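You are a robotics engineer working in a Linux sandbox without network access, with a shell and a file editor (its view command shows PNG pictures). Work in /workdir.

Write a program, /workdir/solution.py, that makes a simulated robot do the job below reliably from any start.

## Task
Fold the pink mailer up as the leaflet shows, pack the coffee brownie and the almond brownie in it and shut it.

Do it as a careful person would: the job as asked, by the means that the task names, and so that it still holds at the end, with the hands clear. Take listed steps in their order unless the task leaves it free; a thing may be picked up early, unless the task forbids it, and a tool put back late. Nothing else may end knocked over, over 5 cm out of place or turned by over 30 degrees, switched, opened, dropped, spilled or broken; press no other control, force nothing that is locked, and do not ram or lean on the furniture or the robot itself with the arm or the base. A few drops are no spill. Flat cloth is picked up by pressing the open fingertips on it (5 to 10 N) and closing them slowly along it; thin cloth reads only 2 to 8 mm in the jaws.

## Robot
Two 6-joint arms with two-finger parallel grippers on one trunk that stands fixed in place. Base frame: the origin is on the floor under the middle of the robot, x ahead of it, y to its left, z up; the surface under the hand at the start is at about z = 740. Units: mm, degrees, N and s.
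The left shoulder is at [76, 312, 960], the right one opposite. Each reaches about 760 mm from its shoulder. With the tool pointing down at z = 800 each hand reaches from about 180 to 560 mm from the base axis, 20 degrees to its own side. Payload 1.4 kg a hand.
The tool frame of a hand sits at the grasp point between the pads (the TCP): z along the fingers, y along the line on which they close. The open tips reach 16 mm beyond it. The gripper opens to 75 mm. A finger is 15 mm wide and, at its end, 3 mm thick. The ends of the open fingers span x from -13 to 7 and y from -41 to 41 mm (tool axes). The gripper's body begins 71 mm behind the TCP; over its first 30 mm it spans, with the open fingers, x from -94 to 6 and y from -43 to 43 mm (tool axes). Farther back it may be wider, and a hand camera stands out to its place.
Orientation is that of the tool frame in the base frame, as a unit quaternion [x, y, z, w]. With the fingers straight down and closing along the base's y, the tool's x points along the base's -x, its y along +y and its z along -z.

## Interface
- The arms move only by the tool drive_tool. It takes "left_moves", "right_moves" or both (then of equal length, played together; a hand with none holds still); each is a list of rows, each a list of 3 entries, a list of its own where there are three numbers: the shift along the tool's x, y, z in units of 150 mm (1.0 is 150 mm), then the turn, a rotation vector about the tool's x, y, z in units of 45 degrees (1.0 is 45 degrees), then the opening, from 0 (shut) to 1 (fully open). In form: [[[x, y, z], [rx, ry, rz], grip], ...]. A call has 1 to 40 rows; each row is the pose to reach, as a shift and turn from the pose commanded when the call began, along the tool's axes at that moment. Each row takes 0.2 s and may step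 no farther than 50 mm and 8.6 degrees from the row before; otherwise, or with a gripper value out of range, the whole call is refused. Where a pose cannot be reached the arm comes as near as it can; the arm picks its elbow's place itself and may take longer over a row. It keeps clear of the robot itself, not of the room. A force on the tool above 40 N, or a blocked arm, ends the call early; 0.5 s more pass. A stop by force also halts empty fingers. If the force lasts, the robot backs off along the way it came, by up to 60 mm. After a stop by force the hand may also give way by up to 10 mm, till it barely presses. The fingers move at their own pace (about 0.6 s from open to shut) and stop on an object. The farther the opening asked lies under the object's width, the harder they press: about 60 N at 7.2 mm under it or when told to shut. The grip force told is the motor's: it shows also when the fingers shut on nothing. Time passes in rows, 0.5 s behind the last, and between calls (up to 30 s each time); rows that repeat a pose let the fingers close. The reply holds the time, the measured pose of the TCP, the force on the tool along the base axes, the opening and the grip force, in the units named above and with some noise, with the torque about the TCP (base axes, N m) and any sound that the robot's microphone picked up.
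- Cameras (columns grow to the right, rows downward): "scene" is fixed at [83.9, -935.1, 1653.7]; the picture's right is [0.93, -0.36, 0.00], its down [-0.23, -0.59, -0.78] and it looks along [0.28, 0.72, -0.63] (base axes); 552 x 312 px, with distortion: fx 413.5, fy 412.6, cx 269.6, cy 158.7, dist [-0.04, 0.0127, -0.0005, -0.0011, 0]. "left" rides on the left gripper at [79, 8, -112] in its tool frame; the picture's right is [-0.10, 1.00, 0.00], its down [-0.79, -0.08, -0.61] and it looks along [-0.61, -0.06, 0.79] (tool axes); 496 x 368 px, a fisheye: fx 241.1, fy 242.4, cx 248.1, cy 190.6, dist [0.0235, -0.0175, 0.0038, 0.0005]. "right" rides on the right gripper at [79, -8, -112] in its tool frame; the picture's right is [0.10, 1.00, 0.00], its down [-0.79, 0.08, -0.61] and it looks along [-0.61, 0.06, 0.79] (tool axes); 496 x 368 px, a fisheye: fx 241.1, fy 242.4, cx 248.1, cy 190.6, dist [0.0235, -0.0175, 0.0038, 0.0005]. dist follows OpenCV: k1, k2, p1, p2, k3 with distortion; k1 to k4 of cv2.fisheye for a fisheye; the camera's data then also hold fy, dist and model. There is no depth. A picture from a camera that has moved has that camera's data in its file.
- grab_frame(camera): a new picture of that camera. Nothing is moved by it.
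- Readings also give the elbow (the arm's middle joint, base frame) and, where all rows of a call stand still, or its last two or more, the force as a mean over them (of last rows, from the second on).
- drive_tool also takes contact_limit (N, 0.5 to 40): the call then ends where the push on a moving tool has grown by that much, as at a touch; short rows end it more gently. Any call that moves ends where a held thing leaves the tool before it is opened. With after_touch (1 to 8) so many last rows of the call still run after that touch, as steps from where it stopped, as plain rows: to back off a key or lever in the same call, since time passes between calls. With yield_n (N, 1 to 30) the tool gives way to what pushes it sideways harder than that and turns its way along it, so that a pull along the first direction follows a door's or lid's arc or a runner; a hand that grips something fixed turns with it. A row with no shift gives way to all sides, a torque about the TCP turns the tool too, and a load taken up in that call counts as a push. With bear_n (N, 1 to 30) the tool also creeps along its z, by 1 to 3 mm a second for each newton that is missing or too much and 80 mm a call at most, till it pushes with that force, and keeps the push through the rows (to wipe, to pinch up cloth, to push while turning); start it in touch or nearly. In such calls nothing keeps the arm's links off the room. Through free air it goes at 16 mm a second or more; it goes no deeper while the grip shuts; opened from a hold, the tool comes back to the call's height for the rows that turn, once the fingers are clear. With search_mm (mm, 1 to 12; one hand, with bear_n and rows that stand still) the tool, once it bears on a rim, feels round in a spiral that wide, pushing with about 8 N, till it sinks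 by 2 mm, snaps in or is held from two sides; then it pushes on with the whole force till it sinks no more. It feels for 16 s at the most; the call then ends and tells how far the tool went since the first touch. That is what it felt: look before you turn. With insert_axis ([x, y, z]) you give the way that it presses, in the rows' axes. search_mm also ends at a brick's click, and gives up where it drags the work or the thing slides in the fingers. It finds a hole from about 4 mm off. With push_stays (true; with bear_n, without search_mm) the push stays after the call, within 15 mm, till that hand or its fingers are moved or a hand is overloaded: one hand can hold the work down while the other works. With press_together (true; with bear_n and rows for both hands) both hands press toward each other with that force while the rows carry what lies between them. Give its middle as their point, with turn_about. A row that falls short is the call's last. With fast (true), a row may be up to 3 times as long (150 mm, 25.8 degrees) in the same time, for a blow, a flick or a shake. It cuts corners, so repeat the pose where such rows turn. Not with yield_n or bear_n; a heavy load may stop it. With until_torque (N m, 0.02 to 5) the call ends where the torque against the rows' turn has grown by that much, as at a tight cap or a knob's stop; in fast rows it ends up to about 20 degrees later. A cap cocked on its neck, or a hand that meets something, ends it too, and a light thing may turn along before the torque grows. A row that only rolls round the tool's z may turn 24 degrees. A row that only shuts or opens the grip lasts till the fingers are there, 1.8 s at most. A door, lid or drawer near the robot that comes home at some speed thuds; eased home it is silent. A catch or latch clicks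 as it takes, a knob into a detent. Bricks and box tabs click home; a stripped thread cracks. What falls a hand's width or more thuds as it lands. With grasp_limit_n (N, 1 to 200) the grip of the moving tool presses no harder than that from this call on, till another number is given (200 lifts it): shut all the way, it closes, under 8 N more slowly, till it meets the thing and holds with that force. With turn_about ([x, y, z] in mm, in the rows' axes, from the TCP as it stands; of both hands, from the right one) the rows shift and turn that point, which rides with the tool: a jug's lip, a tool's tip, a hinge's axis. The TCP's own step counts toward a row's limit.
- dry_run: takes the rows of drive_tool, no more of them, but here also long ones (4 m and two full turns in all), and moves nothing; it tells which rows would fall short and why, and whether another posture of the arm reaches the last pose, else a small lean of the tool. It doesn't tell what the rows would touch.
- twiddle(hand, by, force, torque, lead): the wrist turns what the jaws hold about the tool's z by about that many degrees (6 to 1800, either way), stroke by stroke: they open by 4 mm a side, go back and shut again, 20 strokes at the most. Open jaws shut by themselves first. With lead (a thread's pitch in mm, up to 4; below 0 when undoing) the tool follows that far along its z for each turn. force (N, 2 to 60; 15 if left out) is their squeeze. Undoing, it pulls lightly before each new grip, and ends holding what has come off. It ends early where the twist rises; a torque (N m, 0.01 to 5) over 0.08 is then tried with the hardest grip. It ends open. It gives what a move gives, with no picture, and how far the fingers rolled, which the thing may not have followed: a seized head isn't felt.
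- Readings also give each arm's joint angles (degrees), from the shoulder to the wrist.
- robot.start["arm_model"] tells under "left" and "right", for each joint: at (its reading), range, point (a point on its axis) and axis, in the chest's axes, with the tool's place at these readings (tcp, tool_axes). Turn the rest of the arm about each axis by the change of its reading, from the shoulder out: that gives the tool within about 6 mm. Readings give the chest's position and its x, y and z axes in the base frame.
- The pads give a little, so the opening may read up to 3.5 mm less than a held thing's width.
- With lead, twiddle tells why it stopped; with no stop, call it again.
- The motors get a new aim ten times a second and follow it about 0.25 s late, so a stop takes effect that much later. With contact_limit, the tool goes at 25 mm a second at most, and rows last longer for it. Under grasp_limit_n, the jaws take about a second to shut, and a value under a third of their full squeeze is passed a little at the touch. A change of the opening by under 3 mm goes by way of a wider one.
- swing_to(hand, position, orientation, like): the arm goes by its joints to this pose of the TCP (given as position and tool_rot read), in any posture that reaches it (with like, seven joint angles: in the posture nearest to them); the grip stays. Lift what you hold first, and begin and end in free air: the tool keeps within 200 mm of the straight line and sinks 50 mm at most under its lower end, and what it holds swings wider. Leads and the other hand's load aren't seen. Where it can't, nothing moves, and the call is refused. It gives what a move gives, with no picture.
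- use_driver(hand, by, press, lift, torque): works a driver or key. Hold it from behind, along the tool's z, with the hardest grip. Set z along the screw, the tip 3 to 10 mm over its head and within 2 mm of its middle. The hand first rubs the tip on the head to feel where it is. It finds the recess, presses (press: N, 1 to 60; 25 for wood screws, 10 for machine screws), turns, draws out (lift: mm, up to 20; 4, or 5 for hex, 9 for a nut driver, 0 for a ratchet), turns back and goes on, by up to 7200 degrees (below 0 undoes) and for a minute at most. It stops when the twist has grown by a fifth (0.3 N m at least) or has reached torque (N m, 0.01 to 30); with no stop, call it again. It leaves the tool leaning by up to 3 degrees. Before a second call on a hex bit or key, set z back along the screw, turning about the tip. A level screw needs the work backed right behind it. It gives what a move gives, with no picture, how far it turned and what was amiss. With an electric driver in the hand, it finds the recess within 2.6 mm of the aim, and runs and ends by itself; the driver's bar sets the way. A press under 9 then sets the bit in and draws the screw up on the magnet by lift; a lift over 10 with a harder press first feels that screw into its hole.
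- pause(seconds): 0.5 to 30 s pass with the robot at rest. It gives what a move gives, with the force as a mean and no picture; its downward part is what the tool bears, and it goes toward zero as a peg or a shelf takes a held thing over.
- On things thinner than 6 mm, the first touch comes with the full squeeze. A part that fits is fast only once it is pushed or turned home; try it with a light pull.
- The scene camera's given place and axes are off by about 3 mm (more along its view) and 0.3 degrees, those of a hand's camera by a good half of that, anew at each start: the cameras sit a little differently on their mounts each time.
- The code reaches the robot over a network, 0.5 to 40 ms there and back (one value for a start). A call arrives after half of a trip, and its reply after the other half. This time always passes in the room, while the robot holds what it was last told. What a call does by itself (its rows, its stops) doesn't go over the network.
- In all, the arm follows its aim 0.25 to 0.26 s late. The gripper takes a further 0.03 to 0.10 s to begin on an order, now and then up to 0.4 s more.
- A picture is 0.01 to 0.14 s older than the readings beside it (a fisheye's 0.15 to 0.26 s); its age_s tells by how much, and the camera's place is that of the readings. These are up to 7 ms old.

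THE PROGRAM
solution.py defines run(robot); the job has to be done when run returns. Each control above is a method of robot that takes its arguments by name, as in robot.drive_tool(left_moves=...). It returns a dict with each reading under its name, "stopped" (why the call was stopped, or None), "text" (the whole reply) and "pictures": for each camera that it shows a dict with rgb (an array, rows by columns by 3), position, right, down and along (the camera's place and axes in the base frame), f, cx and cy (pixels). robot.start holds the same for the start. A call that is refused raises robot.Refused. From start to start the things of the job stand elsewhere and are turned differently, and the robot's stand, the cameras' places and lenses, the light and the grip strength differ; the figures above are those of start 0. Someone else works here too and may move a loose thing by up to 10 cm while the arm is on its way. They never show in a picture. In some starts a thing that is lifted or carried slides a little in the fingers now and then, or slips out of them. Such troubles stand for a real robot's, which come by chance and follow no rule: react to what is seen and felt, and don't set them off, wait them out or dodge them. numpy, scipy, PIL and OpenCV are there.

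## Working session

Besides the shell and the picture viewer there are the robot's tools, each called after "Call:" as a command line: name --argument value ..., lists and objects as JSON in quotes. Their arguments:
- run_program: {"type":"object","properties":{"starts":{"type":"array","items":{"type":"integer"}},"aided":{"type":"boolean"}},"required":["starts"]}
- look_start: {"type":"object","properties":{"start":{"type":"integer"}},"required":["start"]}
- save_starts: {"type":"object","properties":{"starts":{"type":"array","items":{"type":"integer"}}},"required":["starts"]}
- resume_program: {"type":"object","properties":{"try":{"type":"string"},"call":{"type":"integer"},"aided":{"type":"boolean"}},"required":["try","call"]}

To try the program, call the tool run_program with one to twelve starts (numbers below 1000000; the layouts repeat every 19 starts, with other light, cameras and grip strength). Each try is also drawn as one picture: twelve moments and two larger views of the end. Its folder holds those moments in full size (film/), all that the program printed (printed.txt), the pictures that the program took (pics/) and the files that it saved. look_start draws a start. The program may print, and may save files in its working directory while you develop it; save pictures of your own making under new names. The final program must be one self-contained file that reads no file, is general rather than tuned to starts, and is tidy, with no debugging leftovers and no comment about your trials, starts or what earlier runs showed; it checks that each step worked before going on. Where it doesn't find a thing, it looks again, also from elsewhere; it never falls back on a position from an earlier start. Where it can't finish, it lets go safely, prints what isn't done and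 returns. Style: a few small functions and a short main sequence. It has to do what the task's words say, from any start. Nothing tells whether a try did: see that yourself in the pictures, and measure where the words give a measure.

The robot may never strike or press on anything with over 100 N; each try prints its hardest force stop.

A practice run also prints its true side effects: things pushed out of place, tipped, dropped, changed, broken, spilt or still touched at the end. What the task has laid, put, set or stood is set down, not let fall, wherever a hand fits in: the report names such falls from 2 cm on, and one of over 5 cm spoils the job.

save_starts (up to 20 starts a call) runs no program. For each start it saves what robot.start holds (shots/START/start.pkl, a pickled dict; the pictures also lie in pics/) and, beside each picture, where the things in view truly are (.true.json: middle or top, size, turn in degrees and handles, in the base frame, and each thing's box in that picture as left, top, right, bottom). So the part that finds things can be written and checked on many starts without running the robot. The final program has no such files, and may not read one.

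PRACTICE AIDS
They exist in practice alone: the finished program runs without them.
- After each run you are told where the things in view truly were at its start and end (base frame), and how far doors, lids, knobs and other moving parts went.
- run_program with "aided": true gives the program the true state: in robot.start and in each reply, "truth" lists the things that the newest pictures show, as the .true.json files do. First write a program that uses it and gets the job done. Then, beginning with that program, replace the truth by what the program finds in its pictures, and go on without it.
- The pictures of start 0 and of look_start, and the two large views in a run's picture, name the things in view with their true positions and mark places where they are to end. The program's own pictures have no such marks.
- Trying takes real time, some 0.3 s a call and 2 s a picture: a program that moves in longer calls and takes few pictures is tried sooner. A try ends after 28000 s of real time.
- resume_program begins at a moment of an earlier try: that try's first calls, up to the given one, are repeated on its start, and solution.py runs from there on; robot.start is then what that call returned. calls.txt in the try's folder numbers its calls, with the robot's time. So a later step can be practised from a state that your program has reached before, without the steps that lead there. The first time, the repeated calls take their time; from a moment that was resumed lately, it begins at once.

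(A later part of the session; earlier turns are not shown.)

```bash
cd /workdir; ls; ls dev; wc -l dev/p*.py
```

```text
dev
geo_truth.py
old
pics
runs
shots
sim
solution.py
start0
v
a_balls.py
a_err.py
a_fric.py
a_grip.py
a_ident.py
a_outl.py
a_views.py
all.py
balls.py
bot0.py
cam.py
chain.py
draw.py
dry.py
e1.py
e10.py
e11.py
e12.py
e13.py
e14.py
e15.py
e16.py
e17.py
e18.py
e19.py
e2.py
e20.py
e21.py
e22.py
e23.py
e24.py
e25.py
e26.py
e3.py
e4.py
e5.py
e6.py
e7.py
e8.py
e9.py
e_ident.py
e_views.py
ed1.py
ed2.py
ed3.py
f.sh
fits.py
g.sh
geo.py
harness.py
kin.py
last.sh
loc.py
log.sh
mk.py
mkset.py
mont.py
old_p6.txt
old_p7.txt
old_seat.txt
outl0.py
p1_math.py
p2_arm.py
p3_cam.py
p4_model.py
p5_see.py
p6_moves.py
p6z_look.py
p7_fold.py
p8_pack.py
p9_lid.py
p9z_main.py
pics.py
rect0.py
sec.sh
sim.py
spheres.py
steps.py
sub.py
t1.py
t2.py
t3.py
t4.py
t5.py
t6.py
t7.py
t8.py
t_arm.py
util.py
   99 dev/p1_math.py
  314 dev/p2_arm.py
   48 dev/p3_cam.py
   80 dev/p4_model.py
  164 dev/p5_see.py
   62 dev/p6_moves.py
  140 dev/p6z_look.py
  221 dev/p7_fold.py
  138 dev/p8_pack.py
   92 dev/p9_lid.py
  113 dev/p9z_main.py
   13 dev/pics.py
 1484 total
```

```bash
cd /workdir/dev; cat p1_math.py p2_arm.py p3_cam.py
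```

```text
"""Folds the mailer blank into a box, packs both brownies and shuts the lid. Units: mm, degrees, N."""
import re
from contextlib import suppress

import cv2
import numpy as np
from scipy.spatial.transform import Rotation

X, Y, Z = np.eye(3)


class NotDone(Exception):
    """A step of the job could not be finished."""


class Bumped(NotDone):
    """A force cut a move short."""


# ---------------------------------------------------------------- poses

def unit(v):
    v = np.asarray(v, float)
    return v / np.linalg.norm(v)


def sin(degrees):
    return np.sin(np.radians(degrees))


def cos(degrees):
    return np.cos(np.radians(degrees))


def heading(v):
    return np.degrees(np.arctan2(v[1], v[0]))


def wrap(degrees):
    return (degrees + 180) % 360 - 180


def turn(vector):
    """The rotation matrix of a rotation vector."""
    return cv2.Rodrigues(np.radians(np.asarray(vector, float)))[0]


def turn_of(R):
    return Rotation.from_matrix(R).as_rotvec(degrees=True)


def pose(p=(0, 0, 0), R=None):
    T = np.eye(4)
    T[:3, 3] = p
    if R is not None:
        T[:3, :3] = R
    return T


def nudge(x):
    return pose(x[:3], turn(x[3:6]))


def inv(T):
    return pose(-T[:3, :3].T @ T[:3, 3], T[:3, :3].T)


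def apply(T, p):
    return np.asarray(p, float) @ T[:3, :3].T + T[:3, 3]


def hinge(point, vector):
    R = turn(vector)
    return pose(np.asarray(point, float) - R @ np.asarray(point, float), R)


def apart(A, B):
    """The shift and the turn that lead from pose A to pose B."""
    return np.r_[B[:3, 3] - A[:3, 3], turn_of(B[:3, :3] @ A[:3, :3].T)]


def between(A, B, share):
    d = share * apart(A, B)
    return pose(A[:3, 3] + d[:3], turn(d[3:]) @ A[:3, :3])


def facing(along, camera):
    """The tool's orientation with the fingers along one direction and the camera's side towards another."""
    z = unit(along)
    x = unit(np.asarray(camera, float) - z * np.dot(camera, z))
    return np.column_stack([x, np.cross(z, x), z])


def slopes(function, x, step=0.01):
    """A function's value and its derivatives."""
    value = function(x)
    return value, np.array([(function(x + step * e) - value) / step for e in np.eye(len(x))]).T


# ---------------------------------------------------------------- arms

SHOULDER, UPPER, FORE, CRANK, WRIST = 20.0, 264.0, 252.25, 13.772, 73.8
WRIST_IN_TOOL = np.array([-44.0, 0.0, -166.55])
TIP = np.array([0.0, 0.0, 16.0])
LOW = np.array([-148, -88, 2, -88, 2, -118]) + 3.0
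HIGH = np.array([173, 118, 175, 88, 178, 118]) - 3.0
FRICTION = np.array([0.25, 0.95, 0.75, 0.55, 0.55, 0.55])
STIFFNESS = np.array([80, 80, 80, 10, 10, 10]) * 1000 * np.pi / 180
ERROR_SPREAD = np.r_[[2.5] * 6, 15, 15, 5, 0.7, 0.7, 0.7, 1.2, 1.2, 1.2, 0.2, 0.2, 0.2, 0.3, 0.3, 0.3, [0.15] * 6]
FLIP = np.diag([-1.0, 1.0, -1.0])
ROBOT = pose([0, 0, 741.5], turn(Z * -90))


def loads(q):
    """The shares of their greatest weight that the three pitch joints bear."""
    hand = 1.7 * sin(q[1] + q[2] + q[3])
    fore = hand + 5.2 * sin(q[1] + q[2] - CRANK)
    return np.array([(fore + 8.5 * sin(q[1])) / 12, fore / 6, hand / 1.7])


class Arm:
    """One arm: its kinematics, the errors of its readings and what it was last told."""

    def __init__(self, start, name):
        self.name, self.side = name, 1 if name == "right" else -1
        chest = pose(start["chest position"], Rotation.from_matrix(np.array(start["chest axes"]).T).as_matrix())
        self.base = chest @ pose([60, -300 * self.side, 0])
        self.mirror = np.diag([1.0, self.side, 1.0, 1.0])
        self.error = np.zeros(len(ERROR_SPREAD))
        self.sights = []
        self.lead, self.drag, self.push, self.grip = np.zeros(6), np.zeros((2, 6)), np.zeros(3), 1.0
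        self.command, self.point = None, TIP
        self.read(start)
        self.q, self.mount = self.angles, inv(self.reading) @ Camera(start["pictures"][name]).pose

    def read(self, reply):
        self.reading = pose(reply[self.name + "_position"], Rotation.from_quat(reply[self.name + "_tool_rot"]).as_matrix())
        self.angles = self.inverse(self.reading)
        self.gap = reply[self.name + "_finger_gap"]
        self.force = np.array(reply[self.name + "_contact_force"])

    def rest(self):
        self.command, self.q, self.lead, self.push = self.reading, self.angles, np.zeros(6), np.zeros(3)

    def forward(self, q):
        pitch, fore = q[1] + q[2] + q[3] - 180, q[1] + q[2] - CRANK
        out = SHOULDER + UPPER * sin(q[1]) + FORE * sin(fore) - WRIST * sin(pitch)
        up = UPPER * cos(q[1]) + FORE * cos(fore) - WRIST * cos(pitch)
        R = turn(Z * q[0]) @ turn(Y * pitch) @ turn(X * (90 - q[4])) @ turn(Z * -q[5]) @ FLIP
        T = pose(np.array([out * cos(q[0]), out * sin(q[0]), up]) - R @ WRIST_IN_TOOL, R)
        return self.base @ self.mirror @ T @ self.mirror

    def inverse(self, T):
        """The joint angles for a pose as it is read; they may lie beyond the limits."""
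        T = self.mirror @ inv(self.base) @ T @ self.mirror
        wrist = apply(T, WRIST_IN_TOOL)
        swing = heading(wrist)
        M = turn(Z * -swing) @ T[:3, :3] @ FLIP
        pitch, lean = np.degrees([np.arctan2(M[0, 2], M[2, 2]), np.arcsin(np.clip(-M[1, 2], -1, 1))])
        out = np.hypot(*wrist[:2]) - SHOULDER + WRIST * sin(pitch)
        up = wrist[2] + WRIST * cos(pitch)
        bend = np.degrees(np.arccos(np.clip((out ** 2 + up ** 2 - UPPER ** 2 - FORE ** 2) / (2 * UPPER * FORE), -1, 1)))
        raised = heading([up, out]) - heading([UPPER + FORE * cos(bend), FORE * sin(bend)])
        elbow = bend + CRANK
        return np.array([swing, raised, elbow, pitch + 180 - raised - elbow, 90 - lean, -heading([M[1, 1], M[1, 0]])])

    def slack(self, q, lead, error):
        return error[:6] + np.r_[0, error[18:21] * loads(q), 0, 0] + error[21:27] * lead

    def truly(self, q, lead=None, error=None):
        """Where the tool really is when the joints read q."""
        error = self.error if error is None else error
        slack = self.slack(q, self.lead if lead is None else lead, error)
        return self.base @ nudge(error[6:12]) @ inv(self.base) @ self.forward(q + slack)

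    def joints_for(self, T):
        """The readings at which the tool really is at this pose."""
        q = self.inverse(self.base @ inv(nudge(self.error[6:12])) @ inv(self.base) @ T)
        return q - self.slack(q, self.lead, self.error)

    def room(self, T):
        """By how many degrees the joints stay within their limits at this pose."""
        q = self.joints_for(T)
        return min((q - LOW).min(), (HIGH - q).min(), q[2] - CRANK - 8)

    @property
    def aim(self):
        return self.truly(self.q)

    @property
    def place(self):
        return self.truly(self.angles)

    def felt(self):
        """The force with which the tool pushes, by how far it has stayed behind its aim."""
        J = slopes(lambda q: apply(self.forward(q), self.point), self.q)[1]
        give = J @ np.diag(180 / np.pi / STIFFNESS) @ J.T
        return self.push + np.linalg.solve(give, apply(self.aim, self.point) - apply(self.place, self.point))

    def camera_pose(self, q, lead, error):
        return self.truly(q, lead, error) @ self.mount @ nudge(error[12:18])

    def calibrate(self, seen, spread):
        """Fits the errors of the readings to the camera poses that were seen, if this new one agrees with the others."""
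        def misfit(x):
            rows = [weight @ apart(np.eye(4), inv(T) @ self.camera_pose(q, lead, x)) for q, lead, T, weight in sights]
            return np.concatenate(rows + [x / ERROR_SPREAD])

        sights, error = self.sights + [(self.angles, self.lead, seen, np.linalg.cholesky(np.linalg.inv(spread)).T)], self.error
        for _ in range(3):
            value, J = slopes(misfit, error)
            error = error - np.linalg.lstsq(J, value, rcond=None)[0]
        self.misfit = (misfit(error) ** 2).sum()
        if self.misfit < 30 + 20 * len(sights):
            self.sights, self.error = sights, error

    def row(self, q, grip, push, point):
        """The next commanded pose: it leads the joints by their friction and by the force that is asked."""
        self.lead = np.clip(self.lead + (q - self.q) / 0.15, -1, 1)
        self.q, self.grip, self.push, self.point = q, grip, push, point
        told = q + self.lead * FRICTION * np.r_[1, 0.6 + 0.7 * loads(q)[0], 1, 1, 1, 1]
        told = told + (self.drag[0] * (1 - self.lead) + self.drag[1] * (1 + self.lead)) / 2
        if push.any():
            told = told + slopes(lambda a: apply(self.forward(a), point), q)[1].T @ push * 180 / np.pi / STIFFNESS
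        return self.forward(np.clip(told, LOW - 2, HIGH + 2))

    def learn(self, moved):
        """Takes what is left of a free move as friction, and leads each joint towards its aim again."""
        short = self.q - self.angles
        for j in np.flatnonzero((moved * self.lead > 0.1) | (short * self.lead > 0.1)):
            if abs(self.lead[j]) > 0.9:
                way = int(self.lead[j] > 0)
                self.drag[way, j] = np.clip(self.drag[way, j] + 0.8 * short[j], -1, 1)
        self.lead = np.where(abs(short) > 0.2, np.sign(short), self.lead)


def spot(p, lean=(0, 0), camera=-90):
    """A fingertip's pose: its place, how far the hand leans towards x and y, and the heading of the camera's side."""
    along = -np.r_[np.tan(np.radians(lean)), 1]
    return pose(p, facing(along, [cos(camera), sin(camera), 0]))


class Path:
    """The rows of one arm, from where it was last sent.

    They are given as poses of a point of the tool in a frame whose x points to the arm's own side.
    """

    def __init__(self, arm, frame=ROBOT, tip=TIP):
        self.arm, self.rows, self.q, self.grip = arm, [], arm.q, arm.grip
        self.frame, self.tool = frame @ np.diag([arm.side, 1, 1, 1]), pose(-np.asarray(tip, float)) @ arm.mirror
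        self.T, self.push = self.local(arm.aim), arm.push @ self.frame[:3, :3]

    def local(self, T):
        return inv(self.frame) @ T @ inv(self.tool)

    def joints(self, T):
        return self.arm.joints_for(self.frame @ T @ self.tool)

    def room(self, T):
        return self.arm.room(self.frame @ T @ self.tool)

    def add(self, q):
        self.q = np.clip(q, LOW, HIGH)
        self.rows.append((self.q, self.grip, self.frame[:3, :3] @ self.push, inv(self.tool)[:3, 3]))

    def to(self, goal=None, pace=30.0, push=None, rows=1):
        """A straight move, at so many mm a row, while the force at the point changes to the one given."""
        start, first = self.T, self.push
        goal = start if goal is None else goal
        push = first if push is None else np.asarray(push, float)
        d = apart(start, goal)
        n = int(np.ceil(max(rows, np.linalg.norm(d[:3]) / pace, np.linalg.norm(d[3:]) / min(6, pace / 2.5),
                            np.linalg.norm(push - first) / 3) - 1e-6))
        for i in range(1, n + 1):
            self.push = first + (push - first) * i / n
            self.add(self.joints(between(start, goal, i / n)))
        self.T = goal
        return self

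    def by(self, shift, **how):
        return self.to(pose(shift) @ self.T, **how)

    def swing(self, goal):
        """A move by the joints, which never sinks under its lower end."""
        first, last = self.q, np.clip(self.joints(goal), LOW, HIGH)
        trail = [self.arm.truly(first + (last - first) * s) for s in np.linspace(0, 1, 9)]
        steps = np.array([apart(a, b) for a, b in zip(trail, trail[1:])]).reshape(8, 2, 3)
        n = int(8 * (np.linalg.norm(steps, axis=2) / [34, 6]).max()) + 1
        for i in range(1, n + 1):
            T = self.local(self.arm.truly(first + (last - first) * i / n))
            T[2, 3] = max(T[2, 3], min(self.T[2, 3], goal[2, 3]))
            self.add(self.joints(T))
        self.T = goal
        return self

    def jaws(self, gap, rows=0):
        self.grip = float(np.clip(gap / 75, 0, 1))
        return self.wait(rows)

    def wait(self, rows):
        for _ in range(rows):
            self.add(self.q)
        return self


class Hands:
    """Both arms, the calls that move them, and what is known of the things on the table."""

    def __init__(self, robot):
        self.robot, self.heard = robot, ""
        self.both = self.left, self.right = Arm(robot.start, "left"), Arm(robot.start, "right")
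        self.box, self.angles, self.locked = None, dict.fromkeys(PANELS, 0), set()
        self.brownies, self.far, self.station = {}, None, None

    def path(self, arm, tip=TIP):
        return Path(arm, self.box, tip)

    def other(self, arm):
        return self.left if arm is self.right else self.right

    def nearest(self, p):
        return self.right if p[1] < 0 else self.left

    def heed(self, reply):
        self.reply = reply
        self.heard += " ".join(re.findall("heard: (.*)", reply["text"]))
        for arm in self.both:
            arm.read(reply)

    def anchor(self, arm):
        """Sends an arm to where it is, so that its commanded pose is known again."""
        arm.command = arm.reading
        self.heed(self.robot.swing_to(hand=arm.name, position=arm.command[:3, 3].tolist(),
                                      orientation=Rotation.from_matrix(arm.command[:3, :3]).as_quat().tolist()))

    def send(self, rows, **options):
        """Drives through the first of these poses in one call; gives the ones that are left."""
        arms, steps = list(rows[0]), []
        for arm in arms:
            if arm.command is None:
                self.anchor(arm)
        last = {arm: arm.command for arm in arms}
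        for row in rows:
            n = int((np.linalg.norm([apart(last[arm], row[arm][0]).reshape(2, 3) for arm in arms], axis=2) / [47, 7]).max()) + 1
            steps += [{arm: (between(last[arm], row[arm][0], k / n), row[arm][1]) for arm in arms} for k in range(1, n + 1)]
            last = {arm: row[arm][0] for arm in arms}
        moves, count = {arm.name + "_moves": [] for arm in arms}, 0
        while count < min(40, len(steps)) and all(not m or np.linalg.norm(m[-1][1]) < 2.3 for m in moves.values()):
            for arm, (T, grip) in steps[count].items():
                D = inv(arm.command) @ T
                moves[arm.name + "_moves"].append([(D[:3, 3] / 150).tolist(), (turn_of(D[:3, :3]) / 45).tolist(), grip])
            count += 1
        self.heed(self.robot.drive_tool(**moves, **options))
        stopped = self.reply["stopped"] or ""
        unheld = re.search(r"row (\d+).*left the tool", stopped)
        if unheld:
            idle = {arm: (arm.command, arm.grip) for arm in self.both if arm.command is not None}
            for arm in self.both:
                arm.command = arm.reading
            return [{**idle, **row} for row in steps[min(int(unheld[1]), len(steps) - 1):]]
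        if stopped:
            for arm in self.both:
                arm.rest()
            raise Bumped(stopped)
        for arm in arms:
            arm.command = None if "out of reach" in self.reply["text"] else steps[count - 1][arm][0]
        return steps[count:]

    def play(self, *paths, **options):
        """Runs the paths side by side."""
        count = max(len(path.rows) for path in paths)
        for path in paths:
            path.wait(count - len(path.rows))
        rows = [{path.arm: (path.arm.row(*path.rows[i]), path.rows[i][1]) for path in paths} for i in range(count)]
        while rows:
            rows = self.send(rows, **options)

    def place(self, *paths, within=1.5):
        """Runs free moves and corrects their ends by the readings."""
        for _ in range(4):
            before = [path.arm.angles for path in paths]
            self.play(*[path.wait(2) for path in paths])
            off = [path.arm for path in paths if np.linalg.norm(apart(path.arm.place, path.arm.aim)[:3]) > within]
            for path, angles in zip(paths, before):
                lead = path.arm.lead
                path.arm.learn(path.arm.angles - angles)
                if path.arm not in off:
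                    path.arm.lead = lead
            if not off:
                break
            paths = [Path(arm) for arm in off]

    def settle(self):
        """Waits till both hands stand still, as pictures are older than the readings."""
        for _ in range(5):
            before = [arm.reading for arm in self.both]
            self.heed(self.robot.pause(seconds=0.5))
            if max(np.linalg.norm(apart(T, arm.reading) * [1, 1, 1, 4, 4, 4]) for T, arm in zip(before, self.both)) < 2:
                break

    def look(self, arm=None):
        """A picture from an arm's camera, with the pose at which it really is; else from the scene camera."""
        name = arm.name if arm else "scene"
        if arm:
            self.settle()
        camera = Camera(self.robot.grab_frame(camera=name)["pictures"][name])
        if arm:
            arm.angles = arm.inverse(camera.pose @ inv(arm.mount))
            camera.pose = arm.camera_pose(arm.angles, arm.lead, arm.error)
        return camera


# ---------------------------------------------------------------- cameras

class Camera:
    """A picture with its lens, its pose (x right, y down, z along the view) and the colours that matter."""

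    def __init__(self, picture):
        self.focal = np.array([picture["f"], picture.get("fy", picture["f"])], float)
        self.centre = np.array([picture["cx"], picture["cy"]], float)
        self.dist = np.array(picture.get("dist", np.zeros(5)), float)
        self.fisheye = picture.get("model") == "fisheye"
        axes = np.column_stack([picture["right"], picture["down"], picture["along"]])
        self.pose = pose(picture["position"], Rotation.from_matrix(axes).as_matrix())
        rgb = cv2.GaussianBlur(np.float32(picture["rgb"]), (0, 0), 0.7)
        red, green, blue = cv2.split(np.log(rgb + 12))
        self.lit = np.clip((rgb.max(2) / np.float32(np.percentile(rgb.max(2), 90)) - 0.27) / 0.15, 0, 1)
        self.light, self.pink, self.yellow = green, red + blue - 2 * green, green - blue
        wood = (self.lit > 0.9) & (self.yellow > np.percentile(self.yellow[self.lit > 0.9], 75))
        self.pink -= np.median(self.pink[wood])
        self.yellow -= np.median(self.yellow[wood])
        glare = np.clip((rgb[..., 0] - 235) / 15, 0, 1)
        self.card = np.clip((self.pink + 0.1 * glare - 0.27) / 0.1, -1, 1) * self.lit

    def pixels(self, p):
        """Pixels of points given in the camera's own frame."""
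        k, r = self.dist, np.hypot(p[..., 0], p[..., 1]) + 1e-9
        theta = np.minimum(np.arctan2(r, p[..., 2]), 1.4 if self.fisheye else 1.1)
        if self.fisheye:
            t2 = theta ** 2
            xy = p[..., :2] * (theta * (1 + t2 * (k[0] + t2 * (k[1] + t2 * (k[2] + t2 * k[3])))) / r)[..., None]
        else:
            x, y, r2 = p[..., 0] * np.tan(theta) / r, p[..., 1] * np.tan(theta) / r, np.tan(theta) ** 2
            g = 1 + r2 * (k[0] + r2 * (k[1] + r2 * k[4]))
            xy = np.stack([x * g + 2 * k[2] * x * y + k[3] * (r2 + 2 * x * x),
                           y * g + 2 * k[3] * x * y + k[2] * (r2 + 2 * y * y)], -1)
        return xy * self.focal + self.centre

    def project(self, points):
        return self.pixels(apply(inv(self.pose), points))

    def plan(self, image, xs, ys, level):
        """An image as seen from above, a row for each y."""
        return sample(image, self.project(np.dstack([*np.meshgrid(xs, ys), np.full((len(ys), len(xs)), level)])))


def sample(image, pixels):
    return cv2.remap(np.float32(image), np.float32(pixels), None, cv2.INTER_LINEAR)
```

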